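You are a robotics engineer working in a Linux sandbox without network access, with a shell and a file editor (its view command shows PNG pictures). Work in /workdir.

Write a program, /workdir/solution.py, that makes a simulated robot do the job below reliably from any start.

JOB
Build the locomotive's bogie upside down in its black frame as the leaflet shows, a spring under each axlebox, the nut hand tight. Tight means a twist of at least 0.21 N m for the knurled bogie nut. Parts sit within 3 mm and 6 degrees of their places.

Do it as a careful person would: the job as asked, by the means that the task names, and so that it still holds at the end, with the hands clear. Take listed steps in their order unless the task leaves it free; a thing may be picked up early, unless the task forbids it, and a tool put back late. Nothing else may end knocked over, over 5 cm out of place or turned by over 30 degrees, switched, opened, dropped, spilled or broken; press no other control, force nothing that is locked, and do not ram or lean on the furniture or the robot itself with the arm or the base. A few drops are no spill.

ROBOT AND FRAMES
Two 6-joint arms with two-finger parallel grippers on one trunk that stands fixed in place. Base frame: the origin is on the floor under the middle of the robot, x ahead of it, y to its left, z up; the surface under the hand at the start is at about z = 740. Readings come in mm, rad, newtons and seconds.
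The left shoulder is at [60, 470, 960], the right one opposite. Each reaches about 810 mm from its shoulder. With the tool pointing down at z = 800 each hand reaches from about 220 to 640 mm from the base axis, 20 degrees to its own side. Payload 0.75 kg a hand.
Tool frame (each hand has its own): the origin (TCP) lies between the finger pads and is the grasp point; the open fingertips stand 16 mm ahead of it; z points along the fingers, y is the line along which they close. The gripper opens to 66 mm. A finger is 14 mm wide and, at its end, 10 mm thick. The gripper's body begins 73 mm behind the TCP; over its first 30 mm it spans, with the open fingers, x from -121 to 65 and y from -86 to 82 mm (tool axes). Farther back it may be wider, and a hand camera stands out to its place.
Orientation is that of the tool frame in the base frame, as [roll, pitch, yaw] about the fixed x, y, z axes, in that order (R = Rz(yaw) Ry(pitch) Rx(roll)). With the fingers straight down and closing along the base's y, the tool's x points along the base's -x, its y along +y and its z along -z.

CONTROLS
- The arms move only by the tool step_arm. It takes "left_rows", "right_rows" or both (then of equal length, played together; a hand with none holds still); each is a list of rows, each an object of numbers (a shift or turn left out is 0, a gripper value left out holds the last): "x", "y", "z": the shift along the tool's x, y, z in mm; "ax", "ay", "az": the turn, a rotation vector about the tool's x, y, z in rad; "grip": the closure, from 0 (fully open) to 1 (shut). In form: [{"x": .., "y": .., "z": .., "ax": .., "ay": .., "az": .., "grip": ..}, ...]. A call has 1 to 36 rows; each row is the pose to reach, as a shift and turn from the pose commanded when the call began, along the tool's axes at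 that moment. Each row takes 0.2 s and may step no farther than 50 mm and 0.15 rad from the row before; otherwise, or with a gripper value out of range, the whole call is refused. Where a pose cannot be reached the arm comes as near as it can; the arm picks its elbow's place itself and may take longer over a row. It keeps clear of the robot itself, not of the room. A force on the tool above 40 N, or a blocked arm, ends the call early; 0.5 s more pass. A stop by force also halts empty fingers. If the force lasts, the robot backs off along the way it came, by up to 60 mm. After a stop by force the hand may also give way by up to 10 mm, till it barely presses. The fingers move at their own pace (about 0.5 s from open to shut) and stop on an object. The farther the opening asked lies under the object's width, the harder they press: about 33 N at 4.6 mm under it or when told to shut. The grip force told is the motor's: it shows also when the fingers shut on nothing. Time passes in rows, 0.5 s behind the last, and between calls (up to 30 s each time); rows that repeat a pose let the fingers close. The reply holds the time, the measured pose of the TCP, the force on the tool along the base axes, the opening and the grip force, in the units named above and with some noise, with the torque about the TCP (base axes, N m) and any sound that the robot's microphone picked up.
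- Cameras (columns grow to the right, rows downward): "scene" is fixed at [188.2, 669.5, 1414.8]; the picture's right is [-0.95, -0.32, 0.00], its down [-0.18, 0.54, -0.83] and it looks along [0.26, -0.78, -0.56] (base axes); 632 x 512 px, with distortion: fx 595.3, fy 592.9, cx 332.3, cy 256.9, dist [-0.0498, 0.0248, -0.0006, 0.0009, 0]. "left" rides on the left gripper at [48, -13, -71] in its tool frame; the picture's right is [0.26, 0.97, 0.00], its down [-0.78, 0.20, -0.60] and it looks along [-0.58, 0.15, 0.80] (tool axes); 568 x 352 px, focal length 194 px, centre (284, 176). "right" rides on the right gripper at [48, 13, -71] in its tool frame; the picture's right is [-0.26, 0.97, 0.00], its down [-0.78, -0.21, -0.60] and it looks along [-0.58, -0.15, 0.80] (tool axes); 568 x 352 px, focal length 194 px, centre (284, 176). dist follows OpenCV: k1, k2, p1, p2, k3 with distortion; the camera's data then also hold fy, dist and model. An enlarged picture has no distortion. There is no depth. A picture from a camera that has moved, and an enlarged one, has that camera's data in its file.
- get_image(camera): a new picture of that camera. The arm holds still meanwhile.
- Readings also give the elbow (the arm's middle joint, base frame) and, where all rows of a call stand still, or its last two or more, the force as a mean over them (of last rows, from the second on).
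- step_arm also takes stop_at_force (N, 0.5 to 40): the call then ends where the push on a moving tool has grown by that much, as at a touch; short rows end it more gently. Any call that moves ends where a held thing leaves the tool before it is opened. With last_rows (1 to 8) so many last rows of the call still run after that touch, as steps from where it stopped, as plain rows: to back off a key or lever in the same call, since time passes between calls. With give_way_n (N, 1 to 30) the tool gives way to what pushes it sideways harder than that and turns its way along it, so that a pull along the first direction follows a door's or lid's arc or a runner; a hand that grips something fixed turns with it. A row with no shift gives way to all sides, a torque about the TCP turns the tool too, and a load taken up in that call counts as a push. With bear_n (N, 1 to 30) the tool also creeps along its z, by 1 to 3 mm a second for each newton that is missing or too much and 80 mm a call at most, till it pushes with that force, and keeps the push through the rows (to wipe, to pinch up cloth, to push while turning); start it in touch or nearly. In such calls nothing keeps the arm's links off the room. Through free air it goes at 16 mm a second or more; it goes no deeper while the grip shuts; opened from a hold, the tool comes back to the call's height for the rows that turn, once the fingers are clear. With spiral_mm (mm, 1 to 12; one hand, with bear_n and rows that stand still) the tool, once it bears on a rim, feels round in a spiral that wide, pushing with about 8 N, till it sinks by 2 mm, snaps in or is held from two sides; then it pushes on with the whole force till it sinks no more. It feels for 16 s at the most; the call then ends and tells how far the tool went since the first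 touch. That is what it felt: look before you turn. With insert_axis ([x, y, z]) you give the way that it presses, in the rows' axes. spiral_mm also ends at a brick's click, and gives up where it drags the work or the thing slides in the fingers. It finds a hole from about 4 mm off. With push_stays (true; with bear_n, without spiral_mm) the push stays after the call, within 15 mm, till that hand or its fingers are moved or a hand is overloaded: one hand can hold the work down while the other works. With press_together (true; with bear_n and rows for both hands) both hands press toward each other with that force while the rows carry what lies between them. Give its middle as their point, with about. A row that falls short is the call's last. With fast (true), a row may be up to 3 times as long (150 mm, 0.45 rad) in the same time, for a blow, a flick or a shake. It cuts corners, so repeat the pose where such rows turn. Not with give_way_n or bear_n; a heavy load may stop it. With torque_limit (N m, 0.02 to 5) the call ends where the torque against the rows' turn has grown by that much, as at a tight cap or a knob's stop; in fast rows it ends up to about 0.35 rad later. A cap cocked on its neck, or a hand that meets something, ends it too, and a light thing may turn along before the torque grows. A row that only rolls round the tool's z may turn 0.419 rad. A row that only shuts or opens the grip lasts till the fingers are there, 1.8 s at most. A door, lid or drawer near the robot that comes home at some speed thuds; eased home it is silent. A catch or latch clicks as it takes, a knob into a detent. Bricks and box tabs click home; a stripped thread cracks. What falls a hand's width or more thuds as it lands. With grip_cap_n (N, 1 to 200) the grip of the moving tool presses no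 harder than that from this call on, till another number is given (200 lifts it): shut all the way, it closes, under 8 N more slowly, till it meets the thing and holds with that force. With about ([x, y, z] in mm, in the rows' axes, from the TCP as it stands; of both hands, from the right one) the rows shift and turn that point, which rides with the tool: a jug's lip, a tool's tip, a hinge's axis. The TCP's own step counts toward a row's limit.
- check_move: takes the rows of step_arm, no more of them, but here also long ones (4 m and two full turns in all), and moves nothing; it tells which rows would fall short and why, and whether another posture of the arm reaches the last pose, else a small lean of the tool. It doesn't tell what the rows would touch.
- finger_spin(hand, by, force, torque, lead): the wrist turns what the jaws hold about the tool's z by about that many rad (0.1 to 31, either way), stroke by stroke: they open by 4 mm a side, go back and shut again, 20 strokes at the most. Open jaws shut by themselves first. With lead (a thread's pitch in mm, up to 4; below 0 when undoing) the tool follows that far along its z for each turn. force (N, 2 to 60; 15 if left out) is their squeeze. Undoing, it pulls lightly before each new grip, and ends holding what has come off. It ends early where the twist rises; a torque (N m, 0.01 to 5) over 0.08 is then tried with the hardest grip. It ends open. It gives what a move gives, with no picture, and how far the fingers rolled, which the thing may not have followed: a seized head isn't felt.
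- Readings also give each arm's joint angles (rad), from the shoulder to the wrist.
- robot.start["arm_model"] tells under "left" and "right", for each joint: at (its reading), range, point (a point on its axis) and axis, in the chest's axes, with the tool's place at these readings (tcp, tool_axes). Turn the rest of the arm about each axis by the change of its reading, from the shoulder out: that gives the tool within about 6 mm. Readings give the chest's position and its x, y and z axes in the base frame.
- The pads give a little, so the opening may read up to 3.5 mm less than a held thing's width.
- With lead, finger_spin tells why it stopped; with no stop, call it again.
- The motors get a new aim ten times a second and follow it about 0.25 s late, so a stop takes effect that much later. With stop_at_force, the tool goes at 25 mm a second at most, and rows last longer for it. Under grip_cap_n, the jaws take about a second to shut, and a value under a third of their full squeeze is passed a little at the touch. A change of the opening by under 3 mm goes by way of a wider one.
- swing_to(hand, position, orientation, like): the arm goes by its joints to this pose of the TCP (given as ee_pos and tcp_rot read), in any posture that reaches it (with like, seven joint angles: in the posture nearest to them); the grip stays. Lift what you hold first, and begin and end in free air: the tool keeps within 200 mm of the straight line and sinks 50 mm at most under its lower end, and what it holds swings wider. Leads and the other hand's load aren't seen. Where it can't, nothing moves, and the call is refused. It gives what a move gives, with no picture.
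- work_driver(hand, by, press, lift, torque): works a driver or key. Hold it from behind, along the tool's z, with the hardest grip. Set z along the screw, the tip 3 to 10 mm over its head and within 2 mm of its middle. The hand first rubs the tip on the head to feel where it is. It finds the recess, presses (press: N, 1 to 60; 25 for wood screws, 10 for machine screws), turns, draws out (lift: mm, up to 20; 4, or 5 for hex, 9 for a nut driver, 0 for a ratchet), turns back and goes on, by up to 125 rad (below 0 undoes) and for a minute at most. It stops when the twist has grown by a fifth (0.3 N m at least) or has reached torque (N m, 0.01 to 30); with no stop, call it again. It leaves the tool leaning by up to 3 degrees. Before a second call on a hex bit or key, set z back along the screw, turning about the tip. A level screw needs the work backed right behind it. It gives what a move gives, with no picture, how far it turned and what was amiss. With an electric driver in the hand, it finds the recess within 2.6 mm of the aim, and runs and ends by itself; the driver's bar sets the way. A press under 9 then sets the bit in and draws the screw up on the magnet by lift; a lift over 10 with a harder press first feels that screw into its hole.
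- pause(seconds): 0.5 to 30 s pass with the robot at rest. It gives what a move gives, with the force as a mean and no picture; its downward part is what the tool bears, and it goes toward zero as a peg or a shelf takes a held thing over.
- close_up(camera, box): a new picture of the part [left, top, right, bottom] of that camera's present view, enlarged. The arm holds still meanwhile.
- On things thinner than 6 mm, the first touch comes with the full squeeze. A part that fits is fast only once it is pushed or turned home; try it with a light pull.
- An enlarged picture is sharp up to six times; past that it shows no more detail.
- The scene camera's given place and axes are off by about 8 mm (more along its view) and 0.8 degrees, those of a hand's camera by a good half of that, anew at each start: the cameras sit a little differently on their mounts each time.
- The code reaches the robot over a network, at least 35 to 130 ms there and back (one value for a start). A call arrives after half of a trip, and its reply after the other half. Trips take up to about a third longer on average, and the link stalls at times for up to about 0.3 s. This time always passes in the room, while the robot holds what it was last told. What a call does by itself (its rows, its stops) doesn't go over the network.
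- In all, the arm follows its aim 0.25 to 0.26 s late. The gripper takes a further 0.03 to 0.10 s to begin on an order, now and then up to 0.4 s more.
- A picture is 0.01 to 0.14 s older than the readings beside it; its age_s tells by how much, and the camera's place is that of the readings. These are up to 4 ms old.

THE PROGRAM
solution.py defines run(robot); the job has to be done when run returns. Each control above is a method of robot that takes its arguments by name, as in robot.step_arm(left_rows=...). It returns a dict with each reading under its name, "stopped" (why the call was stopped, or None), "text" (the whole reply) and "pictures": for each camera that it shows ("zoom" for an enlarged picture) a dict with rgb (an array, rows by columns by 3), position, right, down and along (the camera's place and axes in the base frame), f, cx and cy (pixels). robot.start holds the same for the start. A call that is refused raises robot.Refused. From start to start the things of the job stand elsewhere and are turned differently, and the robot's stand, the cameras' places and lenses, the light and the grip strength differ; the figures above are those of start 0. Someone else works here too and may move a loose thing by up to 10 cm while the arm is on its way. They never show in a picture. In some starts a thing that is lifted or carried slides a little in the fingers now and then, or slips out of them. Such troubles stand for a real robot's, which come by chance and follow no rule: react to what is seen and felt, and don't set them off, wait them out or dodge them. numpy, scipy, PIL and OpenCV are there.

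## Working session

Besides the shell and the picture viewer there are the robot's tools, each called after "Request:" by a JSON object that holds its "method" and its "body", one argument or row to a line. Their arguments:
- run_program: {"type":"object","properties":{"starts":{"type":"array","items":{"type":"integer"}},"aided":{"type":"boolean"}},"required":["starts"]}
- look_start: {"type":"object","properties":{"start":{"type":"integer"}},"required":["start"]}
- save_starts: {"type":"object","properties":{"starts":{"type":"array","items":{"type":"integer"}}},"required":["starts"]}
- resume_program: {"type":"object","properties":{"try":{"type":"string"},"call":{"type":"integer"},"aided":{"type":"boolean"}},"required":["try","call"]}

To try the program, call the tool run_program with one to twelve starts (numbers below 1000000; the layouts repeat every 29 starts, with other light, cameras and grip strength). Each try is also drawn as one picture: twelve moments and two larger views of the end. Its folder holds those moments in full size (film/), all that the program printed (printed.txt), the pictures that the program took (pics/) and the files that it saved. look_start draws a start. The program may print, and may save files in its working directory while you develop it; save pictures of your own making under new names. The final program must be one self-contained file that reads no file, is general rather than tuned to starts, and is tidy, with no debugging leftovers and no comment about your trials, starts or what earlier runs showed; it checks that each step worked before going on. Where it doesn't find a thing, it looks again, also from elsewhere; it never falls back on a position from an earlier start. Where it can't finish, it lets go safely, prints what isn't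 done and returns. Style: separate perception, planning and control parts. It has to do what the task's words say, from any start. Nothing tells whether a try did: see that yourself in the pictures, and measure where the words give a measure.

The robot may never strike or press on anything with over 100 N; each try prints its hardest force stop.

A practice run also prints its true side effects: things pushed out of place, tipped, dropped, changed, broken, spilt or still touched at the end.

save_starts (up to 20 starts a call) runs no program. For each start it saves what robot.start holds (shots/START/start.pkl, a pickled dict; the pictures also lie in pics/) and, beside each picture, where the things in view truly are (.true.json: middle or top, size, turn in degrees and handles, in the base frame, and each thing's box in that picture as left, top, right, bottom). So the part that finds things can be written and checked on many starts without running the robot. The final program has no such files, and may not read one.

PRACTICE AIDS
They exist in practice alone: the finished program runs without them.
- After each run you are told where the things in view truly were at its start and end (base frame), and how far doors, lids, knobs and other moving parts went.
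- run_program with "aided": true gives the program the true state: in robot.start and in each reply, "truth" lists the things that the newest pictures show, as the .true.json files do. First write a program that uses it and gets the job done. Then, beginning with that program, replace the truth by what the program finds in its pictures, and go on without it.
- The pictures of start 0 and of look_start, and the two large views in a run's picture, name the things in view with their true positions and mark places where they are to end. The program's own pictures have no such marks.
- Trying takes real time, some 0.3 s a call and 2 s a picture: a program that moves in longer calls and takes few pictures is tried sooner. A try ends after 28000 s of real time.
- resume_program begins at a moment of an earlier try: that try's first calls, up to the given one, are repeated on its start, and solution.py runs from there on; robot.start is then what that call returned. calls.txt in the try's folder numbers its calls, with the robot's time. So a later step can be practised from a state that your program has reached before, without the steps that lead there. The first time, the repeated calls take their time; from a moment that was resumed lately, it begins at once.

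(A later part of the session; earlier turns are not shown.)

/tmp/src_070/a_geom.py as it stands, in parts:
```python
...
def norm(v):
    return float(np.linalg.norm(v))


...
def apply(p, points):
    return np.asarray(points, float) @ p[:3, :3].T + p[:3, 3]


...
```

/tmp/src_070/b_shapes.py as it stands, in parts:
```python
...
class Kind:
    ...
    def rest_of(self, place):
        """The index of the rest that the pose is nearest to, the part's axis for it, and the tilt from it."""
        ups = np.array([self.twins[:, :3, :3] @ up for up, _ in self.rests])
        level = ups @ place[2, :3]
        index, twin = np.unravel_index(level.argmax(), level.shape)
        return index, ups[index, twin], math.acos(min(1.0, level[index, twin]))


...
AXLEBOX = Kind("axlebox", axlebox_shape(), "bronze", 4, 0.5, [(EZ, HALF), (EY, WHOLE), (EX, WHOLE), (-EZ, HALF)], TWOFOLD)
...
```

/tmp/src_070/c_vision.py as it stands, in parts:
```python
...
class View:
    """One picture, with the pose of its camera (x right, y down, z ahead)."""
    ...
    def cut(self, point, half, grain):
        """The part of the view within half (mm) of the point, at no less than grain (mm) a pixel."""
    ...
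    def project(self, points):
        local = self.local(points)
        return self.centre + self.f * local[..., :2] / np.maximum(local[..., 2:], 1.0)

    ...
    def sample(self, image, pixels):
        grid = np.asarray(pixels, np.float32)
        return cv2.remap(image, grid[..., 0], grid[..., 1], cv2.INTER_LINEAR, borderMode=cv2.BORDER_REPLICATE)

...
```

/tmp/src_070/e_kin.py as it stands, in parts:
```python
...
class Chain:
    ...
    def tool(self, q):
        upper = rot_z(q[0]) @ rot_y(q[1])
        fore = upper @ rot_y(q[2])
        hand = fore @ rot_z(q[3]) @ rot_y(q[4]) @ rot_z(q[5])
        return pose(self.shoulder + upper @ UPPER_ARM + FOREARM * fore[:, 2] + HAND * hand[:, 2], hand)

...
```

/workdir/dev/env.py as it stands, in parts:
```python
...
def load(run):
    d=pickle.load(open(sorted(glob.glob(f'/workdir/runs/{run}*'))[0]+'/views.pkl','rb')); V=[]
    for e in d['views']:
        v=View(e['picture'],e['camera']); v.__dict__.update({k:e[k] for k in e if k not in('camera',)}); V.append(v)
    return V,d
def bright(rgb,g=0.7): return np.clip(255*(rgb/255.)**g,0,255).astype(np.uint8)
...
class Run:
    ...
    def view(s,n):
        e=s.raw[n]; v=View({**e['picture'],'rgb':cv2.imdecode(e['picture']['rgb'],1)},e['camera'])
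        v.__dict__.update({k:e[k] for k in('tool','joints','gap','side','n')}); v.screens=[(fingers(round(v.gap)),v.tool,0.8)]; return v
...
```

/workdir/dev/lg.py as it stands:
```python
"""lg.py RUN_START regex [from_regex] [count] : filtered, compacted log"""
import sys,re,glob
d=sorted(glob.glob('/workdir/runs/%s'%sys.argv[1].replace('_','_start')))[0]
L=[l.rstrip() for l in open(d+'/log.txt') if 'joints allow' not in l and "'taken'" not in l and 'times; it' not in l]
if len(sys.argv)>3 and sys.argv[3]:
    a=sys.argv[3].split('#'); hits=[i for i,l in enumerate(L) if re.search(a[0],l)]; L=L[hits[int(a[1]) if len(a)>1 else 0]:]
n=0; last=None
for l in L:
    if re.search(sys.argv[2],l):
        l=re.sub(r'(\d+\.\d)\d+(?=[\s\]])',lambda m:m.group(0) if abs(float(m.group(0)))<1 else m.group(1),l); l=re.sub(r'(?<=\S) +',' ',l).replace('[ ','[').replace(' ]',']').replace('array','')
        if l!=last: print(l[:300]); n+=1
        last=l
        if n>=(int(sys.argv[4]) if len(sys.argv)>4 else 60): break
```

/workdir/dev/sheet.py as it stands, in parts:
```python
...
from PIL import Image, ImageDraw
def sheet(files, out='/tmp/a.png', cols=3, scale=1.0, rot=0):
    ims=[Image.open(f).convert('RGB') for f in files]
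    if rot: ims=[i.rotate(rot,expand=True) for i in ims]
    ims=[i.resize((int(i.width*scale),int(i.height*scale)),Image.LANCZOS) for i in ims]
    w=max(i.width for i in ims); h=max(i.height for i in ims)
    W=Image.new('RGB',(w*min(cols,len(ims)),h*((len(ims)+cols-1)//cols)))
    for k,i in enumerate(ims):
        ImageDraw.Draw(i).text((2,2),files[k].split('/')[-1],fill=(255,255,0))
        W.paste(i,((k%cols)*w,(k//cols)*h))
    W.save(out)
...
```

```bash
cd /workdir; cat src/d_stock.py; grep -n "AXLEBOX" src/*.py | head -60; sed -n 1,80p dev/t_plan.py
```

```text
# ======================================================================================
# Perception: keeping track of the parts
# ======================================================================================

SURE = {FRAME: 0.55, WHEEL_SET: 0.45, KEEP_PLATE: 0.55, SPRING: 0.66, AXLEBOX: 0.62, WASHER: 0.74, NUT: 0.66}
DOUBTFUL = 0.45
FRAME_NEARBY = spread((8, 8, 3), (0.012, 0.012, 0.08))


def turned_spread(axes, shift, angle):
    """Like spread, with the deviations given along the axes."""
    both = np.kron(np.eye(2), axes[:3, :3])
    return both @ spread(shift, angle) @ both.T


class Stock:
    """The parts as last seen, and the spots that may be parts."""

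    def __init__(self, ground):
        self.ground, self.parts, self.doubts = ground, [], []

    def of(self, kind):
        return [part for part in self.parts if part.kind is kind]

    @property
    def frame(self):
        return self.of(FRAME)[0]

    def loose(self):
        return [part for part in self.parts if part.seat is None and part.kind is not FRAME]

    def riders(self):
        return [part for part in self.parts if part.seat and part.kind is not SPRING]

    def in_frame(self, part):
        """Whether the part lies within the frame or on top of the bogie."""
        half = BOGIE_HALF + 12 if self.ground.float_of(*part.body) > 5 else FRAME.shape.high[:2] - 2
        return any(np.all(np.abs(apply(inverse(frame.pose), part.middle)[:2]) < half) for frame in self.of(FRAME))

    def missing(self):
        return [kind for kind in (*LARGE, WASHER, NUT, AXLEBOX, SPRING) if len(self.of(kind)) < kind.count]

    def room(self, *without):
        return Room(self.ground, [part.body for part in self.parts if part not in without])

    def bodies(self, *without):
        return self.room(*without).bodies + [(RIM, self.ground.board)]

    def move_frame(self, place):
        self.frame.pose = place
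        for part in self.parts:
            if part.seat:
                part.pose = place @ part.seat.pose

    def move_board(self, place):
        change = place @ inverse(self.ground.board)
        for part in self.loose():
            if self.ground.beyond_board(part.middle) < 0:
                part.pose = change @ part.pose
        self.ground.board = place

    def relocate(self, kind, place):
        """Note a new place of the frame or the board, and of what rides on it."""
        (self.move_frame if kind is FRAME else self.move_board)(place)

    def note(self, kind, fit):
        """Take a fit for a part if it is good and no better one stands in its place, else for a doubt."""
        part = Part(kind, fit)
        rivals = [other for other in self.parts if other.kind.shape.distance([apply(inverse(other.pose), part.middle)])[0] < 2.5]
        if fit.score < DOUBTFUL or any(other.kind in LARGE or other.seat or other.margin >= part.margin for other in rivals):
            return
        if part.margin < 0:
            self.doubts.append(part)
        else:
            self.parts = [other for other in self.parts if other not in rivals] + [part]

    def add_large(self, view, more_views=()):
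        """Note the large parts that the view shows; the other views tell how high a wheel set lies."""
        for kind in LARGE:
            if kind in self.missing():
                explained = silhouettes(view, own_fingers(view) + [part.body for part in self.parts], 4)
                for fit in find_large(kind, view, self.ground, explained):
                    if kind in self.missing() and all(norm(part.middle - fit.pose[:3, 3]) > 45 for part in self.of(kind)):
                        if kind is WHEEL_SET and more_views:
                            fit.pose = self.triangulate(fit.pose, view.eye, more_views)
                        self.parts.append(Part(kind, fit))

    def triangulate(self, place, eye, views):
        """The pose of a wheel set that suits all the views best."""
        views = [view.screened(self.room().bodies) for view in views if view.sees(place[None, :3, 3], 40)[0]]
        fits = [fit_edges(WHEEL_SET.shape, start, views[::1 + len(views) // 10], ANY_POSE, (7, 5, 4, 3, 2, 2))
                for start in self.ground.wheel_set_rests(place, eye)]
        log("large", [(round(fit.score, 2), fit.pose[:3, 3] - place[:3, 3]) for fit in fits])  # DEV
        return max(fits, key=lambda fit: fit.score).pose

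    def spots(self, kind, view):
        """Where the view shows what may be another part of the kind."""
        margin = 2 * view.scale_at(view.on_level(view.size / 2, TABLE))
        return spots_of(kind, view, self.ground, silhouettes(view, self.bodies() + own_fingers(view), margin))

    def refit(self, part, view):
        """The fit of a loose part near where it was last seen."""
        propped = self.ground.float_of(*part.body) > 2 or part.kind.rest_of(part.pose)[2] > rad(8)
        if self.in_frame(part) and part.kind is SPRING and propped:
            axes = [part.pose[:3, 2], *SLANTS[np.abs(SLANTS @ part.pose[:3, 2]) > 0.9]]
            return fit_coil([view], part.middle, axes, (6, 6, 0), [other.body for other in self.of(SPRING) if other is not part])
        if self.in_frame(part) and (part.kind in LARGE or propped):
            return self.fit_seated(part, view)
        if part.kind in SMALL:
            return recognise(part.kind, view, part.middle, self.ground, self.bodies(part), part.pose)
        view, shape = view.screened(self.room(part).bodies), part.kind.shape
        starts = (part.pose, slide_search(shape, part.pose, view, 20 * view.scale_at(part.middle)).pose)
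        starts = [fit_edges(shape, start, [view], spread((15, 15, 4), 0.15), (14, 10, 7)).pose for start in starts]
        return max((fit_lying(part.kind, start, view, self.ground) for start in starts), key=lambda fit: fit.score)

    def hunt_frame(self, view):
        """The fit of the frame after it has been moved."""
        frame = self.frame
        guesses = [flat_pose(*frame.middle[:2] + (x, y), yaw_of(frame.pose) + yaw)
                   for x in (-70, 0, 70) for y in (-70, 0, 70) for yaw in np.radians(np.arange(-84, 85, 8))]
        guesses = [guess for guess in guesses if view.sees(guess[None, :3, 3] + 30 * EZ, 20)[0]] or [frame.pose]
        fits, before = [], frame.pose
        for slid in best_slides(FRAME.shape, guesses, view.screened([part.body for part in self.loose()]), 42, 4):
            self.move_frame(self.ground.lay(FRAME, slid.pose, view.eye))
            fits.append(self.refit_frame([view]))
        self.move_frame(before)
        return max(fits, key=lambda fit: fit.score * (fit.count > 300))

    def refit_frame(self, views):
        """The fit of the frame near where it was last seen; the first view is a wide one."""
        frame = self.frame
        wide = views[0].screened([part.body for part in self.loose()], 2.0).screened([part.body for part in self.riders()])
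        expected = flat_pose(*frame.middle[:2], yaw_of(frame.pose))
        fit = fit_edges(FRAME.shape, frame.pose, [wide], FRAME_NEARBY, (7, 5, 3, 2), expected)
        if fit.score < SURE[FRAME] + 0.1:
            slid = slide_search(FRAME.shape, frame.pose, wide, 25 * wide.scale_at(frame.middle)).pose
            fit = max(fit, fit_edges(FRAME.shape, slid, [wide], FRAME_NEARBY, (14, 10, 7, 5, 3, 2), expected), key=lambda fit: fit.score)
        fit.pose = self.fit_bogie(fit.pose, views, (4, 3, 3)).pose
        return fit

    def refit_board(self, view):
        view = view.screened(self.room().bodies).showing(greenness(view), 0.3)
        return fit_edges(BOARD, self.ground.board, [view], LYING_FLAT, (16, 12, 9, 6, 4, 3, 2, 2))

    def fit_bogie(self, start, views, reaches):
        """The fit of the frame together with the parts that show in it."""
        whole = Group([(FRAME.shape, np.eye(4))] + [(part.kind.shape, part.seat.pose) for part in self.riders()])
        views = [view.screened([part.body for part in self.loose()], 3.0) for view in views]
        return fit_edges(whole, start, views, FRAME_NEARBY, reaches, flat_pose(*self.frame.middle[:2], yaw_of(self.frame.pose)))

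    def fit_seated(self, part, view):
        """The fit of a part near where it should sit; a wheel set may also hang by one hub on its axlebox."""
        view, shape, reaches = view.screened(self.room(part).bodies), part.kind.shape, (10, 7, 5, 3, 3, 2)
        fit = fit_edges(shape, part.pose, [view], spread(3, 0.1), reaches)
        slid = slide_search(shape, part.pose, view, 6 * view.scale_at(part.middle)).pose
        others = [fit_edges(shape, slid, [view], spread(4, 0.1), reaches, part.pose)]
        for end in (part.pose[:3, 2], -part.pose[:3, 2]) if part.kind is WHEEL_SET else ():
            hung = nudged(part.pose, np.r_[5.5 * EZ - 2 * end, rad(9) * np.cross(end, EZ)])
            others.append(fit_edges(shape, hung, [view], spread(4, 0.1), reaches))
        fit = max([fit] + [other for other in others if other.score > fit.score + 0.08], key=lambda fit: fit.score)
        fit.pose = aligned(part.kind, fit.pose, part.pose)
        return fit


def slips_of(kind):
    """How a held part may be off its grasp: along the tool's x and z, and by a swing (degrees).

    A spring's picture does not tell its distance well enough to allow for both shifts at once.
    """
    if kind is SPRING:
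        return np.array([(x, 0, 0) for x in np.arange(-2.5, 2.1, 0.25)] + [(0, z, 0) for z in np.arange(2.75, 7.1, 0.25)])
    swings = np.arange(-20, 21, 2 if kind in LARGE else 4)
    return np.stack(np.meshgrid(np.arange(-6, 6.1, 0.5), np.arange(-8 if kind is NUT else -3, 8.1, 0.5), swings), -1).reshape(-1, 3)


def fit_held(kind, view, grasp):
    """The fit of the part between the fingers, where it may have slid or swung from the given grasp."""
    expected, pad, slips = view.tool @ inverse(grasp), min(inverse(grasp)[2, 3], TIP - 4) * EZ, slips_of(kind)
    changes = np.tile(np.eye(4), (len(slips), 1, 1))
    changes[:, :3, :3] = Rotation.from_euler("y", slips[:, 2:], degrees=True).as_matrix()
    changes[:, :3, 3] = pad - changes[:, :3, :3] @ pad + slips[:, :2] @ np.array([EX, EZ])
    changes, unlikely = grasp @ changes @ inverse(grasp), 0.015 * np.linalg.norm(slips / (1.5, 2.5, 6 if kind in LARGE else 1.3), axis=1)
    view = view.cut(expected[:3, 3], 2.5 * kind.shape.radius + 12, 0.15)
    merit, fits = edge_support(kind.shape, expected, view, changes) - unlikely, []
    prior = turned_spread(view.tool, (1.0, 0.4, 0.3 if kind is SPRING else 0.7), (0.02, 0.05 if kind in LARGE else 0.015, 0.02))
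    for _ in range(4):
        best = merit.argmax()
        fit = fit_edges(kind.shape, expected @ changes[best], [view], prior, (3, 3, 2, 2))
        fits.append((fit.score - unlikely[best], fit))
        merit[(np.abs(slips - slips[best]) < (1.2, 2.2, 6)).all(1)] = -1
    fit = max(fits, key=lambda entry: entry[0])[1]
    fit.pose = aligned(kind, fit.pose, expected)
    return fit
src/b_shapes.py:185:AXLEBOX = Kind("axlebox", axlebox_shape(), "bronze", 4, 0.5, [(EZ, HALF), (EY, WHOLE), (EX, WHOLE), (-EZ, HALF)], TWOFOLD)
src/b_shapes.py:190:LARGE, SMALL = (FRAME, WHEEL_SET, KEEP_PLATE), (SPRING, AXLEBOX, WASHER, NUT)
src/d_stock.py:6:SURE = {FRAME: 0.55, WHEEL_SET: 0.45, KEEP_PLATE: 0.55, SPRING: 0.66, AXLEBOX: 0.62, WASHER: 0.74, NUT: 0.66}
src/d_stock.py:42:        return [kind for kind in (*LARGE, WASHER, NUT, AXLEBOX, SPRING) if len(self.of(kind)) < kind.count]
src/d_stray.py:9:FOUND_ASTRAY = {SPRING: 0.5, AXLEBOX: 0.48, WHEEL_SET: 0.43, KEEP_PLATE: 0.45, WASHER: 0.56, NUT: 0.52}
src/f_task.py:17:    if kind is AXLEBOX:
src/f_task.py:161:            *(Seat(AXLEBOX, (x, y, 39), 24, 24, 13) for x, y in SLOTS),
src/f_task.py:520:        for kind, reach in ((WASHER, 200), (KEEP_PLATE, 200), (WHEEL_SET, 90), (AXLEBOX, 30)):
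src/i_job.py:8:SEATED = {SPRING: 0.4, AXLEBOX: 0.42, WHEEL_SET: 0.45, KEEP_PLATE: 0.55, WASHER: 0.6, NUT: 0.6}
src/i_job.py:9:MOST_TILT = {SPRING: 6.0, AXLEBOX: 6.0, WHEEL_SET: 1.3, KEEP_PLATE: 3.0, WASHER: 6.0}
src/i_job.py:80:            for under in self.stock.of(AXLEBOX):
exec(open('/workdir/dev/env.py').read())
import time,sys,gzip
def topmap(S,part=None,half=170,k=1.0):
    c=part.middle if part else vec(470,0,0); n=int(2*half*k); im=np.full((n,n,3),200,np.uint8)
    px=lambda p: np.round(np.c_[(c[1]-p[:,1])*k+n/2,(c[0]-p[:,0])*k+n/2]).astype(np.int32)
    u,v=np.meshgrid(np.arange(n),np.arange(n)); G=np.dstack([c[0]-(v-n/2)/k,c[1]-(u-n/2)/k])
    im[~at(S.ground.open,G)]=(120,120,160); im[S.ground.beyond_board(G)<0]=(110,160,130)
    for sh,pl in [(FIXTURES,S.ground.board)]+[p.body for p in S.parts]:
        for h in sh.hulls: cv2.fillConvexPoly(im,cv2.convexHull(px(apply(pl,h))),(255,0,0) if part and pl is part.pose else (60,60,60))
    return im
if __name__=='__main__':
  import os; SH=vec(*eval(os.environ.get('SHIFT','0,0')),0)
  for n in map(int,sys.argv[1:]):
    j=load_job('/workdir/dev/stock%d.pk'%n); S=j.stock; j.planner=Planner(S,j.left,j.right); j.search=lambda *a:None
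    for p in S.parts: p.misses=0; p.pose=shifted(p.pose,SH)
    S.ground.board=shifted(S.ground.board,SH)
    out=[]; T0=time.time(); L=log; log=lambda *a:None; nm=0
    for si,seat in enumerate(seats_in_order()):
        if not any(p.kind is seat.kind for p in S.loose()): continue
        for k in range(12):
            t=time.time()
            try:
                m=j.choose(seat)
                if not m: raise Trouble()
            except Trouble as e:
                p=[p for p in S.loose() if p.kind is seat.kind][0]
                out.append('[%s %s %.0fs]'%(seat.kind.name,np.round(p.middle),time.time()-t))
                pickle.dump(None,open('/tmp/x','wb'))
                with gzip.open('/tmp/fail_%d_%d.pk'%(n,si),'wb',compresslevel=1) as f: j.search=None; _P(f).dump((j,seat,p)); j.search=lambda *a:None
                p.seat=seat; S.move_frame(S.frame.pose); break
            m.goal=m.goal; ln=np.degrees(lean_of(np.array([m.pick,m.goal@m.grasp]))); nm+=1
            if m.cost>float(os.environ.get('SHOW',3.2)) or m.part.kind is not seat.kind or k>3: out.append('%s%s(%d,%d)%s c%.1f l%d/%d w%d;'%(m.arm.side[0].upper(),m.part.kind.name[:2],*m.start[:2,3],'' if m.seat else '>(%d,%d)'%tuple(m.goal[:2,3])+'S'*m.askew,m.cost,*ln,m.width))
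            if m.part.kind in (FRAME,PARTS_BOARD): j.planner.dragged[m.part.kind]=j.planner.dragged[m.part.kind]+(m.goal-m.start)[:3,3]; S.relocate(m.part.kind,m.goal); continue
            if m.seat: m.part.seat=seat; S.move_frame(S.frame.pose); break
            m.part.pose=levelled(m.part.kind,m.goal); m.part.pose=raised(m.part.pose,-S.ground.float_of(*m.part.body))
        else: out.append('[LOOP]')
    print(n,'%.0fs'%(time.time()-T0),nm,'moves',' '.join(out),flush=True)
```

```bash
cd /workdir; grep -n "def axlebox" -A32 src/b_shapes.py; sed -n 180,386p src/i_job.py
```

```text
75:def axlebox_shape():
76-    shape, wide, inner, groove = Shape(0.7), 9.3, 6.6, 5.35
77-    arc = [(groove * math.cos(a), 4.9 - groove * math.sin(a)) for a in np.linspace(0, math.pi / 2, 6)]
78-    for side in (1, -1):
79-        for (x0, z0), (x1, z1) in zip(arc, arc[1:]):
80-            shape.solid([(side * x, y, z) for y in (-wide, wide)
81-                         for x, z in ((x0, z0), (x1, z1), (x0, -10.99), (x1, -10.99))], edges=False)
82-            for y in (-wide, wide):
83-                shape.line((side * x0, y, z0), (side * x1, y, z1))
84-        shape.solid([(side * x, y, z) for y in (-inner, inner) for x, z in
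85-                     ((groove, -11), (8.7, -11), (10.9, -7), (10.9, 10.5), (groove + 1.3, 10.5), (groove, 8))])
86-        for face in (1, -1):
87-            shape.solid([(side * x, face * y, z) for x in (groove, 15)
88-                         for y, z in ((wide, -11), (inner + 1.5, -11), (inner, -7), (inner, 11), (wide, 11))])
89-        shape.line((-groove, side * wide, -11), (groove, side * wide, -11))
90-    return shape.finish()
91-
92-
93-def wheel_set_shape():
94-    """The axle lies along z."""
95-    shape = Shape(2.0)
96-    shape.lathe([(6.5, -15.6), (6.5, 15.6)])
97-    for side in (pose(), pose(rotation=rot_x(math.pi))):
98-        shape.lathe([(5, 16.6), (5, 42)], side, rings=[])
99-        shape.lathe([(39, 42), (39, 44.1)], side)
100-        shape.lathe([(36.7, 44.1), (36, 53)], side, rings=[1])
101-        for z in (42, 53):
102-            shape.ring(30.6, side @ pose(z * EZ))
103-    return shape.finish()
104-
105-
106-def keep_plate_shape():
107-    shape = Shape(1.5)
                arm.go_straight(raised(arm.tool, 12), 40)
        except Trouble:
            self.planner.mishaps.append(move.pick)
            self.leave_here(move)
            return False
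        return True

    def check_hold(self, move):
        """Look at the part in the hand and note how it is held."""
        arm, part = move.arm, move.part
        self.feel_hold(move)
        view = arm.look(part.box)
        fit = fit_held(part.kind, view, move.grasp)
        log("  held", fit.score, fit.count, difference(inverse(view.tool) @ fit.pose, inverse(move.grasp)) * np.r_[1, 1, 1, 57, 57, 57], truth_held(part, self, view, fit))  # DEV
        note_fit(view, part.kind, fit)  # DEV
        if fit.score > 0.4:
            part.pose, move.grasp = fit.pose, inverse(fit.pose) @ view.tool
        return view

    def let_go(self, move):
        arm = move.arm
        arm.bear(0.0)
        move.part.pose, self.move = arm.tool @ inverse(move.grasp), None
        arm.open_to(move.release)

    def leave_here(self, move):
        """Lower the part where the hand is, till something bears it, and let go."""
        log("  LEAVE", move.part.kind.name)  # DEV
        arm, part = move.arm, move.part
        self.feel_hold(move)
        room, points = self.stock.room(part), apply(part.pose, part.kind.shape.vertices)
        height = (points[:, 2] - np.maximum(at(room.tops, points), room.ground.level(points))).min()
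        with contextlib.suppress(Stopped):
            if height > 12:
                arm.go_straight(raised(arm.tool, 10 - height), 40)
            arm.ease(arm.tool[:3, 3] - 14 * EZ, aside=5.0)
        move.release, part.misses = move.opening, part.misses + 1
        self.let_go(move)
        arm.go_straight(backed(arm.tool, APPROACH), 50)

    def put_down(self, move):
        arm, part = move.arm, move.part
        self.travel(arm, raised(move.goal @ move.grasp, 25))
        if not move.askew:
            self.check_hold(move)
        goal = move.goal @ move.grasp
        goal = raised(goal, max(0.0, 0.8 - self.stock.room().height(goal[None], move.release)[0]))
        arm.go_straight(raised(goal, 9))
        arm.ease(goal[:3, 3], aside=3.0, above=0.7, stride=4.5)
        self.let_go(move)
        part.pose, part.misses = levelled(part.kind, part.pose), 0
        part.pose = raised(part.pose, -self.stock.ground.float_of(*part.body))
        arm.go_straight(raised(backed(arm.tool, 10), 14), 50)

    # ---- fitting ----

    def find_frame(self, arm):
        """Look for the frame from higher up, and then from other sides."""
        stock, eyes = self.stock, []
        self.travel(arm, arm.chain.within_reach(raised(arm.tool, TABLE + 240 - arm.tool[2, 3])))
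        for _ in range(4):
            view = arm.look()
            fit = stock.refit_frame([view])
            if fit.score < SURE[FRAME]:
                fit = stock.hunt_frame(view)
            log("  hunt", fit.score, fit.count, difference(fit.pose, stock.frame.pose) * np.r_[1, 1, 1, 57, 57, 57])  # DEV
            note_fit(view, FRAME, fit)  # DEV
            if fit.score > SURE[FRAME] and fit.count > 300:
                return stock.move_frame(fit.pose)
            eyes.append(view.eye)
            self.face([arm], stock.frame.middle, 330, shunned=eyes)
        raise Trouble("the frame was not found")

    def preview(self, move):
        """Measure the frame from where a large part, which may hide it, is to be held.

        Tells whether the move still suits the frame.
        """
        arm, before = move.arm, self.stock.frame.pose
        arm.open_to(move.width)
        self.travel(arm, arm.chain.within_reach(raised(move.goal @ move.grasp, move.seat.clear + 9)))
        if not self.sight_frame(arm):
            self.find_frame(arm)
            return False
        move.goal = self.stock.frame.pose @ inverse(before) @ move.goal
        return norm(difference(self.stock.frame.pose, before) * TRAVEL_OF_RIM) < 15

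    def follow_frame(self, move, *zoomed):
        """Look for the frame under the held part; tells whether it was seen without leaving the place.

        What shows past the keep plate, and at times past a wheel, only serves to confirm the preview.
        """
        arm, kind, frame = move.arm, move.part.kind, self.stock.frame
        if kind is not KEEP_PLATE and self.sight_frame(arm, *zoomed):
            return True
        if kind in SMALL:
            self.find_frame(arm)
            return False
        fit = self.stock.fit_bogie(frame.pose, [arm.look()], (7, 5, 3, 2))
        log("  frame?", fit.score, fit.count, difference(fit.pose, frame.pose) * np.r_[1, 1, 1, 57, 57, 57])  # DEV
        if fit.count > 60 and (fit.score < 0.38 or norm(difference(fit.pose, frame.pose)[:2]) > 6):
            self.planner.mishaps.append(move.goal @ move.grasp)
            raise Trouble("the frame does not show where it was")
        return True

    def reach_frame(self, move):
        """Bring the part high over its seat; if the frame or the hold has changed much, plan the placing anew."""
        arm, stock, before, grasp = move.arm, self.stock, self.stock.frame.pose, move.grasp
        in_frame = inverse(before) @ move.goal
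        self.travel(arm, arm.chain.within_reach(raised(move.goal @ move.grasp, move.seat.clear + 34 - move.seat.drop)))
        self.check_hold(move)
        self.follow_frame(move)
        slip = difference(inverse(move.grasp), inverse(grasp))
        if norm(difference(stock.frame.pose, before) * TRAVEL_OF_RIM) > 15 or norm(slip[:3]) > 2.5 or norm(slip[3:]) > rad(4):
            anew = self.planner.into_frame(move.part, move.start, move.seat, held=move)
            log("  anew", anew and anew.cost)  # DEV
            if not anew:
                raise Trouble(f"the {move.part.kind.name} needs another grasp")
            in_frame, move.release = inverse(stock.frame.pose) @ anew.goal, anew.release
        return raised(in_frame, -move.seat.drop)

    def line_up(self, move, in_frame):
        """Hold the part over its seat, by the pictures; returns the tool's pose with the part seated."""
        arm, seat = move.arm, move.seat
        for _ in range(5):
            hover = arm.chain.within_reach(raised(self.stock.frame.pose @ in_frame @ move.grasp, seat.clear + 9))
            way = difference(hover, arm.tool)
            if norm(way[:2]) > 12 or norm(way[3:]) > rad(15):
                self.travel(arm, hover)
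            else:
                arm.go_straight(hover)
            if self.follow_frame(move, self.check_hold(move)):
                goal = self.stock.frame.pose @ in_frame @ move.grasp
                off = difference(arm.tool, raised(goal, seat.clear + 9))
                if norm(off[:2]) < 4.5 and -4 < off[2] < 10 and norm(off[3:]) < rad(1.8):
                    return goal
        raise Trouble(f"the {move.part.kind.name} could not be lined up")

    def lower(self, arm, goal, seat):
        """Take the part down till it is to be let go, or till something bars the way."""
        point = goal[:3, 3]
        if arm.tool[2, 3] - point[2] > seat.entry + 16:
            arm.go_straight(raised(goal, seat.entry + 11), 40)
        arm.ease(point + (seat.entry + 3) * EZ, aside=0.5, above=1.5)
        height = max(seat.entry - 5.5, seat.drop)
        if arm.ease(point + height * EZ, aside=2.0, above=1.2, stride=4.5) > 2.5:
            return
        while height > seat.drop + 8:
            height -= 7
            arm.go_straight(raised(goal, height), GENTLE, trust=0.2)
            if arm.tool[2, 3] - point[2] > height + 4.5:
                return
        arm.ease(point + (seat.drop + 0.3) * EZ, aside=2.5, stride=4.5)

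    def insert(self, move):
        arm, part, seat = move.arm, move.part, move.seat
        in_frame = self.reach_frame(move)
        chaos(self, move)  # DEV
        for x, y in FEELING_ROUND:
            goal = shifted(self.line_up(move, in_frame), self.stock.frame.pose[:3, :3] @ (x, y, 0))
            goal = shifted(goal, -WHEEL_DRIFT * (part.kind is WHEEL_SET) * goal[:3, 0])
            self.lower(arm, goal, seat)
            if arm.tool[2, 3] - goal[2, 3] < seat.guided:
                log("  down", arm.tool[2, 3] - goal[2, 3])  # DEV
                break
            log("  BARRED", arm.tool[2, 3] - goal[2, 3])  # DEV
            arm.go_straight(raised(arm.tool, goal[2, 3] + seat.clear + 9 - arm.tool[2, 3]), 40)
        else:
            raise Trouble(f"the {part.kind.name} does not go in")
        if part.kind is NUT:
            checkpoint(self, "nut")  # DEV
            self.screw_on(move)
        self.let_go(move)
        arm.go_straight(raised(arm.tool, seat.clear + 12), 50)
        if part.kind is not NUT:
            self.inspect(arm, part, seat)

    def press_home(self, wheel_set):
        """Press on the axle, in case an axlebox under it has stuck in its slot."""
        arm, tool = self.right, self.planner.pressing(wheel_set)
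        if tool is not None:
            arm.open_to(0)
            self.travel(arm, raised(tool, 35))
            arm.go_straight(raised(tool, 14), 40)
            arm.ease(tool[:3, 3] - 2 * EZ, aside=1.5)
            log("  PRESSED", arm.reply["right_force"])  # DEV
            arm.go_straight(raised(tool, 35), 40)
            arm.open_to(45)

    def unhook(self, wheel_set):
        """Free a hub that hangs on an axlebox: take most of the slant out of the axle, and push it toward that hub."""
        move, uphill = self.planner.gripping(wheel_set), wheel_set.pose[:3, 2] * np.sign(wheel_set.pose[2, 2])
        if move:
            arm, hub = move.arm, pose(wheel_set.middle + 40 * uphill)
            arm.open_to(move.opening)
            self.travel(arm, arm.chain.within_reach(hover_over(WHEEL_SET, move.pick)))
            if self.take_hold(move):
                arm.bear(WHEEL_SET.weight)
                levelling = pose(rotation=turn(0.65 * uphill[2] * np.cross(EZ, uphill)))
                arm.go_straight(hub @ levelling @ inverse(hub) @ arm.tool, GENTLE, trust=0)
                log("  LEVELLED", arm.tool[:3, 3] - move.pick[:3, 3], np.degrees(difference(arm.tool, move.pick)[3:]), arm.reply["right_force"])  # DEV
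                arm.shove(uphill * (1, 1, 0), 4.0)
                arm.bear(0.0)
                arm.open_to(move.opening)
                arm.go_straight(hover_over(WHEEL_SET, arm.tool), 50)
            arm.open_to(45)
```

```bash
cd /workdir; cat dev/env.py | head -60; grep -n "note_fit" src/*.py; grep -n "def note_fit" -A12 dev/devlib.py; ls runs | tail -40 | tr '\n' ' '; nproc
```

```text
import glob as _g
for _f in sorted(_g.glob('/workdir/src/*.py')): exec(compile(open(_f).read(),_f,'exec'))
for _f in ('devlib','dv','plot','truth'): exec(open('/workdir/dev/%s.py'%_f).read().split("if __name__")[0])
def log(*a): print(*[round(float(x),2) if isinstance(x,(float,np.floating)) else x for x in a])
def load(run):
    d=pickle.load(open(sorted(glob.glob(f'/workdir/runs/{run}*'))[0]+'/views.pkl','rb')); V=[]
    for e in d['views']:
        v=View(e['picture'],e['camera']); v.__dict__.update({k:e[k] for k in e if k not in('camera',)}); V.append(v)
    return V,d
def bright(rgb,g=0.7): return np.clip(255*(rgb/255.)**g,0,255).astype(np.uint8)
class FakeRobot:
    def __init__(s,n): s.start=pickle.load(open(f'/workdir/shots/{n}/start.pkl','rb'))
def arms_of(n):
    r=FakeRobot(n); return {s:Arm(r,s) for s in ('left','right')}
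def greyed(v):
    g=np.stack(np.meshgrid(np.arange(0,568,4),np.arange(0,352,4)),-1).reshape(-1,2)
    seen=v.sees(v.eye+300*v.rays(g),-5); im=bright(v.rgb).copy()
    for u,w in g[~seen]: im[w,u]=(255,0,0)
    return im
def calibrated8():
    V,d=load('008'); A=arms_of(0); vals,th=pickle.load(open('/workdir/dev/cal8.pkl','rb'))
    for a,v in zip(A.values(),vals): a.offsets,a.mount=v[:6].copy(),nudged(a.nominal_mount,v[6:])
    for v in V: A[v.side].orient(v)
    return V,flat_pose(*th['board'])
def ortho(v,P,x0,x1,y0,y1,z,res):
    X,Y=np.meshgrid(np.arange(x0,x1,res),np.arange(y1,y0,-res)); pts=apply(P,np.dstack([X,Y,X*0+z]))
    im=cv2.remap(bright(v.rgb),*v.project(pts).astype(np.float32).transpose(2,0,1),cv2.INTER_CUBIC)
    for x in np.arange(math.ceil(x0/20)*20,x1,20): u=int((x-x0)/res); cv2.line(im,(u,0),(u,6),(255,0,0)); cv2.putText(im,'%d'%x,(u-10,28),0,0.35,(255,0,0))
    for y in np.arange(math.ceil(y0/20)*20,y1,20): u=int((y1-y)/res); cv2.line(im,(0,u),(6,u),(255,0,0)); cv2.putText(im,'%d'%y,(8,u+4),0,0.35,(255,0,0))
    return im
def survey(n):
    """calibrated views of run 017, truth moved into the calibrated frame"""
    V,d=load('017_start%d'%n); A=arms_of(n)
    for a,v in zip(A.values(),d['cal']): a.offsets,a.mount=v[:6].copy(),nudged(a.nominal_mount,v[6:])
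    for v in V: A[v.side].orient(v)
    B=flat_pose(*d['things']['board']); T=d['truth']; c=[t for t in T if t['name']=='bogie parts board'][0]['centre']
    M=B@inverse(flat_pose(c[0],c[1],0))
    for t in T+[v.tag for v in V if isinstance(v.tag,dict)]: t['p']=apply(M,t['centre'])
    return V,B,T,A
SURVEYS=(1,3,4,6,7,10,12,13)
KIND={'bogie frame':FRAME,'bogie spring':SPRING,'bronze axlebox':AXLEBOX,'wheel set':WHEEL_SET,'keep plate':KEEP_PLATE,'thick washer':WASHER,'knurled bogie nut':NUT}
def stream(path):
    out=[]
    with open(path,'rb') as f:
        while True:
            try: out.append(pickle.load(f))
            except EOFError: return out
def rundir(run): return sorted(_g.glob('/workdir/runs/%s'%run.replace('_','_start')))[0]
BYNAME={k.name:k for k in LARGE+SMALL}
class Run:
    def __init__(s,run):
        s.d=rundir(run); s.raw={e['n']:e for f in _g.glob(s.d+'/views*.pks') for e in stream(f)}
        s.fits=stream(s.d+'/fits.pks') if os.path.exists(s.d+'/fits.pks') else []
    def view(s,n):
        e=s.raw[n]; v=View({**e['picture'],'rgb':cv2.imdecode(e['picture']['rgb'],1)},e['camera'])
        v.__dict__.update({k:e[k] for k in('tool','joints','gap','side','n')}); v.screens=[(fingers(round(v.gap)),v.tool,0.8)]; return v
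    def job(s,k=-1): return load_job(sorted(_g.glob(s.d+'/job_*.pk'))[k])
    def show(s,ns,cols=4,size=300,half=None,overlay=True):
        ims=[];lab=[]
        for n in ns:
src/h_eyes.py:185:        note_fit(view, FRAME, fit)  # DEV
src/h_eyes.py:208:                    note_fit(STATE["view"], kind, fit)  # DEV
src/h_eyes.py:235:                    note_fit(STATE["view"], doubt.kind, fit)  # DEV
src/i_job.py:104:        note_fit(view, part.kind, fit)  # DEV
src/i_job.py:194:        note_fit(view, part.kind, fit)  # DEV
src/i_job.py:246:            note_fit(view, FRAME, fit)  # DEV
src/i_job.py:410:            note_fit(view, part.kind, fit)  # DEV
16:def note_fit(view, kind, fit):
17-    with open("fits.pks", "ab") as f: pickle.dump((view.n, kind.name, fit.pose, fit.score, [(getattr(s, "label", None), p) for s, p, _ in view.screens]), f)
18-for _k in LARGE + SMALL: _k.shape.label = _k.name
19-NAMES = {'bogie frame': 'frame', 'bogie spring': 'spring', 'bronze axlebox': 'axlebox', 'wheel set': 'wheel set', 'keep plate': 'keep plate', 'thick washer': 'washer', 'knurled bogie nut': 'nut'}
20-def truth_near(part, job):
21-    T = STATE["truth"]
22-    if "board" not in STATE: return ""
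23-    M = job.stock.ground.board @ inverse(flat_pose(*STATE["board"][:2], 0))
24-    c = [(apply(M, t["centre"]), t) for t in T if NAMES.get(t["name"]) == part.kind.name]
25-    if not c: return ""
26-    p, t = min(c, key=lambda e: norm(e[0] - part.middle))
27-    out = "true %s tilt %s" % (p, t["tilt"])
28-    F = [t for t in T if t["name"] == "bogie frame"]
067_start92 067_start93 067_start94 067_start95 067_start96 068_start100 068_start101 068_start102 068_start103 068_start104 068_start105 068_start106 068_start91 068_start97 068_start98 068_start99 069_start107 069_start108 069_start109 069_start110 069_start111 069_start112 069_start113 069_start114 069_start115 069_start116 069_start117 069_start118 070_start119 070_start120 070_start121 070_start122 070_start123 070_start124 070_start125 070_start126 070_start127 070_start128 070_start129 070_start130 2
```

```bash
cd /workdir; cat > /tmp/gr.py <<'E'
exec(open('/workdir/dev/env.py').read())
import time
def profile(place, view):
    x,y=np.meshgrid(np.linspace(-8,8,17),np.linspace(-5,5,9))
    pts=apply(place,np.dstack([x,y,x*0+10.5]))
    return view.sample(view.tone,view.project(pts)).mean(2), pts
runs=sorted(os.path.basename(d).replace('_start','_') for d in _g.glob('/workdir/runs/0[67][089]_start*') if os.path.basename(d)[:3] in('068','069','070'))
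out=[];t=time.time()
for r in runs:
    R=Run(r)
    for f in R.fits:
        if f[1]!='axlebox' or f[0] not in R.raw: continue
        v=R.view(f[0]); P=f[2]
        held=norm(P[:3,3]-v.tool[:3,3])<25
        if held or f[3]<0.4: continue
        c=v.cut(P[:3,3],45,0.3)
        out.append(dict(run=r,n=f[0],pose=P,score=f[3],rgb=c.rgb,f=c.f,centre=c.centre,camera=c.camera,rest=AXLEBOX.rest_of(P)[0],tool=v.tool,gap=v.gap))
pickle.dump(out,open('/tmp/gr.pk','wb')); print(len(out),time.time()-t, np.bincount([o['rest'] for o in out]))
E
python3 /tmp/gr.py; python3 dev/lg.py 070_122 'axlebox' | cut -c1-220 | tail -30
```

```text
712 37.447264671325684 [543 156  11   2]
  SEATED axlebox 0.58 666 [-0.68 0.29 0.51 -0.83 1.5 0.33]
  SEATED axlebox 0.22 368 [-1.1 0.9 -3.8 1.1 1.5 2.0]
  SEATED axlebox 0.31 534 [-0.8 0.43 3.1 -2.4 -1.1 0.06]
  SEATED axlebox 0.19 582 [0.78 -0.17 -0.36 2.9 -0.25 -0.01]
LOST axlebox [419.9 -229.1 779.1]
  spot axlebox [434.9 -262.1 754.] 0.72 [437.1 -262.4 755.0]
stock [('keep plate', ([476.68, -50.8 , 764.0]), 0.79), ('wheel set', ([529.85, -416.47, 779.]), 0.58), ('wheel set', ([543.9 , 193.48, 782.3]), 0.53), ('washer', ([338.7 , -45.89, 760.0]), 0.88), ('nut', ([280.09, 20.95
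  SEATED axlebox 0.57 449 [0.07 -0.14 -3.2 -3.2 -1.4 0.29]
PLAN axlebox right table [437.1 -262.4 755.0] [544. -320. 755.] cost 4.1 lean [0.09 0.] 22.0 26.6 31.0 [-2.5 0. 12.] t 1117.4 cpu 117.4
PLAN axlebox right seat [542.8 -320.3 755.] [432.6 -224.4 778.1] cost 3.9 lean [52.5 37.5] 18.6 32.6 27.6 [-2.5 0. 11.] t 1153.1 cpu 120.0
  SEATED axlebox 0.53 385 [0.28 0.26 0.99 1.7 -1.6 0.29]
  SEATED axlebox 0.59 446 [-0.02 -0.12 -4.4 -2.6 -3.1 0.52]
  SEATED axlebox 0.51 573 [0.67 -0.1 -2.8 -2.1 1.1 -0.36]
  SEATED axlebox 0.56 366 [0.43 -0.27 -0.45 -0.46 -0.38 0.01]
  SEATED axlebox 0.52 415 [0.2 -0.42 -4.4 -3.3 -0.55 0.44]
  SEATED axlebox 0.48 517 [0.07 -0.21 -0.95 0.92 0.35 -0.22]
  SEATED axlebox 0.55 386 [0.15 -0.38 0.62 1.2 -1.6 0.25]
  SEATED axlebox 0.54 423 [0.24 -0.4 -4.4 -3.1 -2.8 0.31]
  SEATED axlebox 0.45 474 [-0.17 -0.09 -0.68 0.98 -1.1 -0.26]
  SEATED axlebox 0.53 362 [0.11 -0.75 -0.86 0.27 -0.9 0.47]
  SEATED axlebox 0.54 424 [0.1 -0.42 -4.3 -3.2 -2.6 0.3]
  SEATED axlebox 0.46 499 [0.01 -0.26 -0.86 -0.28 -1.4 -0.1]
  SEATED axlebox 0.53 361 [-0.09 -0.66 -0.95 0.31 -0.7 0.69]
  SEATED axlebox 0.58 434 [-0.08 0.06 -4.2 -2.5 -2.6 0.34]
  SEATED axlebox 0.46 522 [-0.05 -0.17 -1.5 -2.1 -1.0 -0.28]
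  SEATED axlebox 0.56 366 [0.31 -0.31 0.24 -0.49 -0.16 -0.71]
  SEATED axlebox 0.58 430 [-0.01 0.29 -4.1 -1.9 -3.0 0.18]
  SEATED axlebox 0.5 528 [0.13 0.02 -1.7 -1.0 1.4 -0.04]
  SEATED axlebox 0.58 367 [0.75 -0.59 -0.04 -0.59 -0.58 -0.27]
  SEATED axlebox 0.6 446 [0.34 -0.44 -3.2 -2.4 -2.4 0.65]
```

```bash
cd /workdir; cat > /tmp/gr2.py <<'E'
exec(open('/workdir/dev/env.py').read())
D=pickle.load(open('/tmp/gr.pk','rb'))
def mk(o):
    v=View(dict(rgb=o['rgb'],f=o['f'],cx=o['centre'][0]+.5,cy=o['centre'][1]+.5),o['camera']); v.tool=o['tool']; return v
def grooving(place, view):
    x,y=np.meshgrid(np.linspace(-7.5,7.5,16),np.linspace(-4.5,4.5,7))
    tone=view.sample(view.tone,view.project(apply(place,np.dstack([x,y,x*0+10.5])))).mean(2)
    return float(np.median(tone,0).std())
def patch(o):
    v=mk(o); x,y=np.meshgrid(np.linspace(-20,20,80),np.linspace(15,-15,60))
    im=v.sample(bright(v.rgb),v.project(apply(o['pose'],np.dstack([x,y,x*0+10.5])))).copy()
    cv2.putText(im,'%.3f'%o['g'],(1,9),0,0.32,(255,255,0)); cv2.putText(im,'%s/%d %d'%(o['run'][4:],o['n'],o['score']*100),(1,58),0,0.3,(0,255,255)); return im
if __name__=='__main__':
    L=[o for o in D if o['rest']==0]
    for o in L: o['g']=grooving(o['pose'],mk(o))
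    L.sort(key=lambda o:o['g'])
    print(np.round(np.percentile([o['g'] for o in L if o['run']!='070_122'],[0,1,2,5,10,25,50,75,100]),3))
    print([(o['n'],round(o['g'],3)) for o in L if o['run']=='070_122'])
    ims=[patch(o) for o in L[:120]]
    cv2.imwrite('/tmp/a.png',cv2.resize(np.vstack([np.hstack(ims[i:i+12]) for i in range(0,120,12)]),None,fx=1.5,fy=1.5)[...,::-1])
E
python3 /tmp/gr2.py
```

```text
[0.03 0.18 0.19 0.2  0.23 0.26 0.3  0.32 0.42]
[(99, 0.039), (355, 0.049), (100, 0.051), (203, 0.061), (300, 0.071), (322, 0.071), (106, 0.074), (344, 0.08), (278, 0.08), (254, 0.086), (174, 0.086), (146, 0.087), (228, 0.099), (148, 0.115), (205, 0.118), (324, 0.126), (353, 0.13), (256, 0.134), (280, 0.137), (302, 0.155), (230, 0.156), (94, 0.162), (384, 0.185), (375, 0.188), (30, 0.19), (360, 0.234), (116, 0.243), (373, 0.248), (382, 0.248), (118, 0.252), (85, 0.253), (391, 0.255), (109, 0.28), (258, 0.295), (282, 0.296), (124, 0.298), (232, 0.299), (366, 0.302), (390, 0.304), (115, 0.304), (304, 0.304), (185, 0.305), (32, 0.305), (91, 0.306), (381, 0.306), (326, 0.307), (207, 0.308), (144, 0.308), (107, 0.316), (52, 0.334)]
```

View /tmp/a.png

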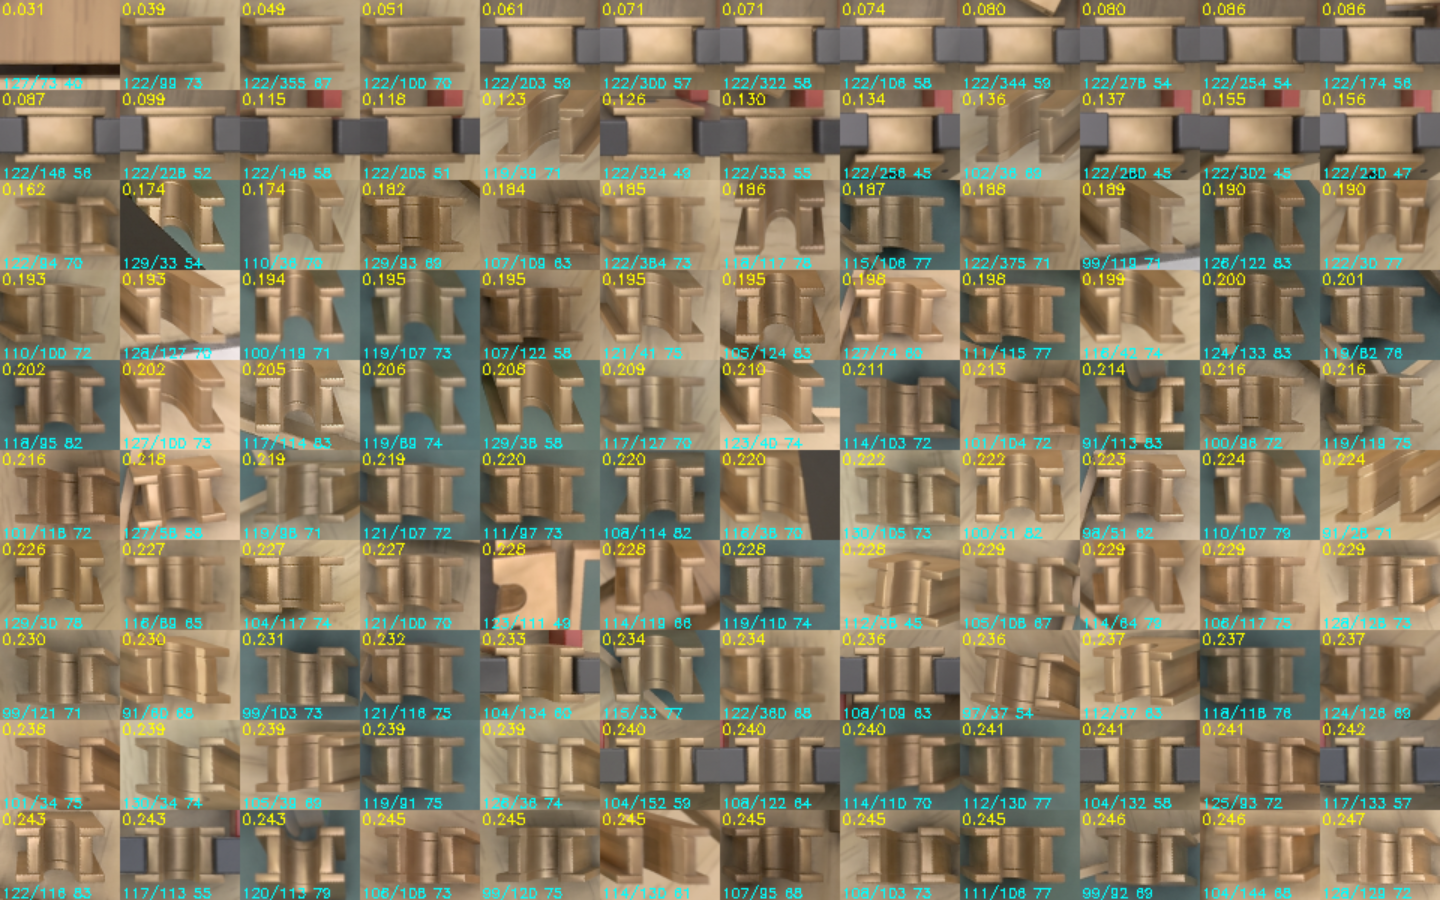

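```bash
cd /workdir; cat > /tmp/gr3.py <<'E'
exec(open('/tmp/gr2.py').read().split("if __name__")[0])
def prof(place, view, w=7.5):
    x,y=np.meshgrid(np.linspace(-w,w,21),np.linspace(-4.5,4.5,7))
    return np.median(view.sample(view.tone,view.project(apply(place,np.dstack([x,y,x*0+10.5])))).mean(2),0)
L=[o for o in D if o['rest']==0]
flat={99,355,100,203,300,322,106,344,278,254,174,146,228,148,205,324,353,256,280,302,230}
bad=np.array([o['run']=='070_122' and o['n'] in flat for o in L]); junk=np.array([(o['run'],o['n'])==('070_127',73) for o in L])
V=[mk(o) for o in L]
for w in (6.5,7.0,7.5):
  P=np.array([prof(o['pose'],v,w) for o,v in zip(L,V)]); t=np.linspace(-1,1,21)
  for name,g in dict(std=P.std(1),quad=np.array([(p-np.polyval(np.polyfit(t,p,2),t)).std() for p in P]),d2=np.abs(P[:,4:]-2*P[:,2:-2]+P[:,:-4]).mean(1),tv=np.abs(np.diff(P)).sum(1),
     sym=np.minimum(np.abs(P[:,4:]-2*P[:,2:-2]+P[:,:-4])[:,:8].max(1),np.abs(P[:,4:]-2*P[:,2:-2]+P[:,:-4])[:,9:].max(1))).items():
    print(w,name,'flat top',np.round(np.sort(g[bad])[-4:],3),'true low',np.round(np.sort(g[~bad&~junk])[:6],3), 'median',np.round(np.median(g[~bad]),3))
E
python3 /tmp/gr3.py
```

```text
6.5 std flat top [0.12 0.12 0.14 0.14] true low [0.11 0.12 0.14 0.14 0.14 0.14] median 0.281
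6.5 quad flat top [0.02 0.02 0.02 0.02] true low [0.03 0.04 0.06 0.07 0.07 0.07] median 0.214
6.5 d2 flat top [0.02 0.02 0.02 0.02] true low [0.04 0.06 0.06 0.07 0.08 0.08] median 0.201
6.5 tv flat top [0.38 0.4  0.42 0.42] true low [0.54 0.64 0.68 0.79 0.83 0.86] median 2.009
6.5 sym flat top [0.03 0.03 0.03 0.04] true low [0.01 0.02 0.02 0.09 0.1  0.1 ] median 0.263
7.0 std flat top [0.12 0.13 0.14 0.14] true low [0.12 0.14 0.15 0.15 0.16 0.16] median 0.282
7.0 quad flat top [0.02 0.02 0.02 0.03] true low [0.04 0.04 0.06 0.06 0.08 0.09] median 0.247
7.0 d2 flat top [0.02 0.02 0.02 0.02] true low [0.06 0.07 0.07 0.08 0.09 0.09] median 0.236
7.0 tv flat top [0.39 0.44 0.44 0.45] true low [0.68 0.69 0.79 0.92 0.95 0.97] median 2.442
7.0 sym flat top [0.03 0.03 0.03 0.05] true low [0.01 0.02 0.02 0.12 0.12 0.13] median 0.297
7.5 std flat top [0.13 0.14 0.15 0.15] true low [0.12 0.14 0.16 0.17 0.17 0.18] median 0.294
7.5 quad flat top [0.02 0.02 0.02 0.03] true low [0.04 0.06 0.07 0.07 0.09 0.1 ] median 0.263
7.5 d2 flat top [0.02 0.02 0.02 0.02] true low [0.08 0.08 0.08 0.11 0.11 0.12] median 0.279
7.5 tv flat top [0.43 0.48 0.48 0.48] true low [0.72 0.8  0.95 1.01 1.07 1.1 ] median 2.779
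7.5 sym flat top [0.04 0.04 0.04 0.04] true low [0.01 0.02 0.03 0.12 0.14 0.15] median 0.377
```

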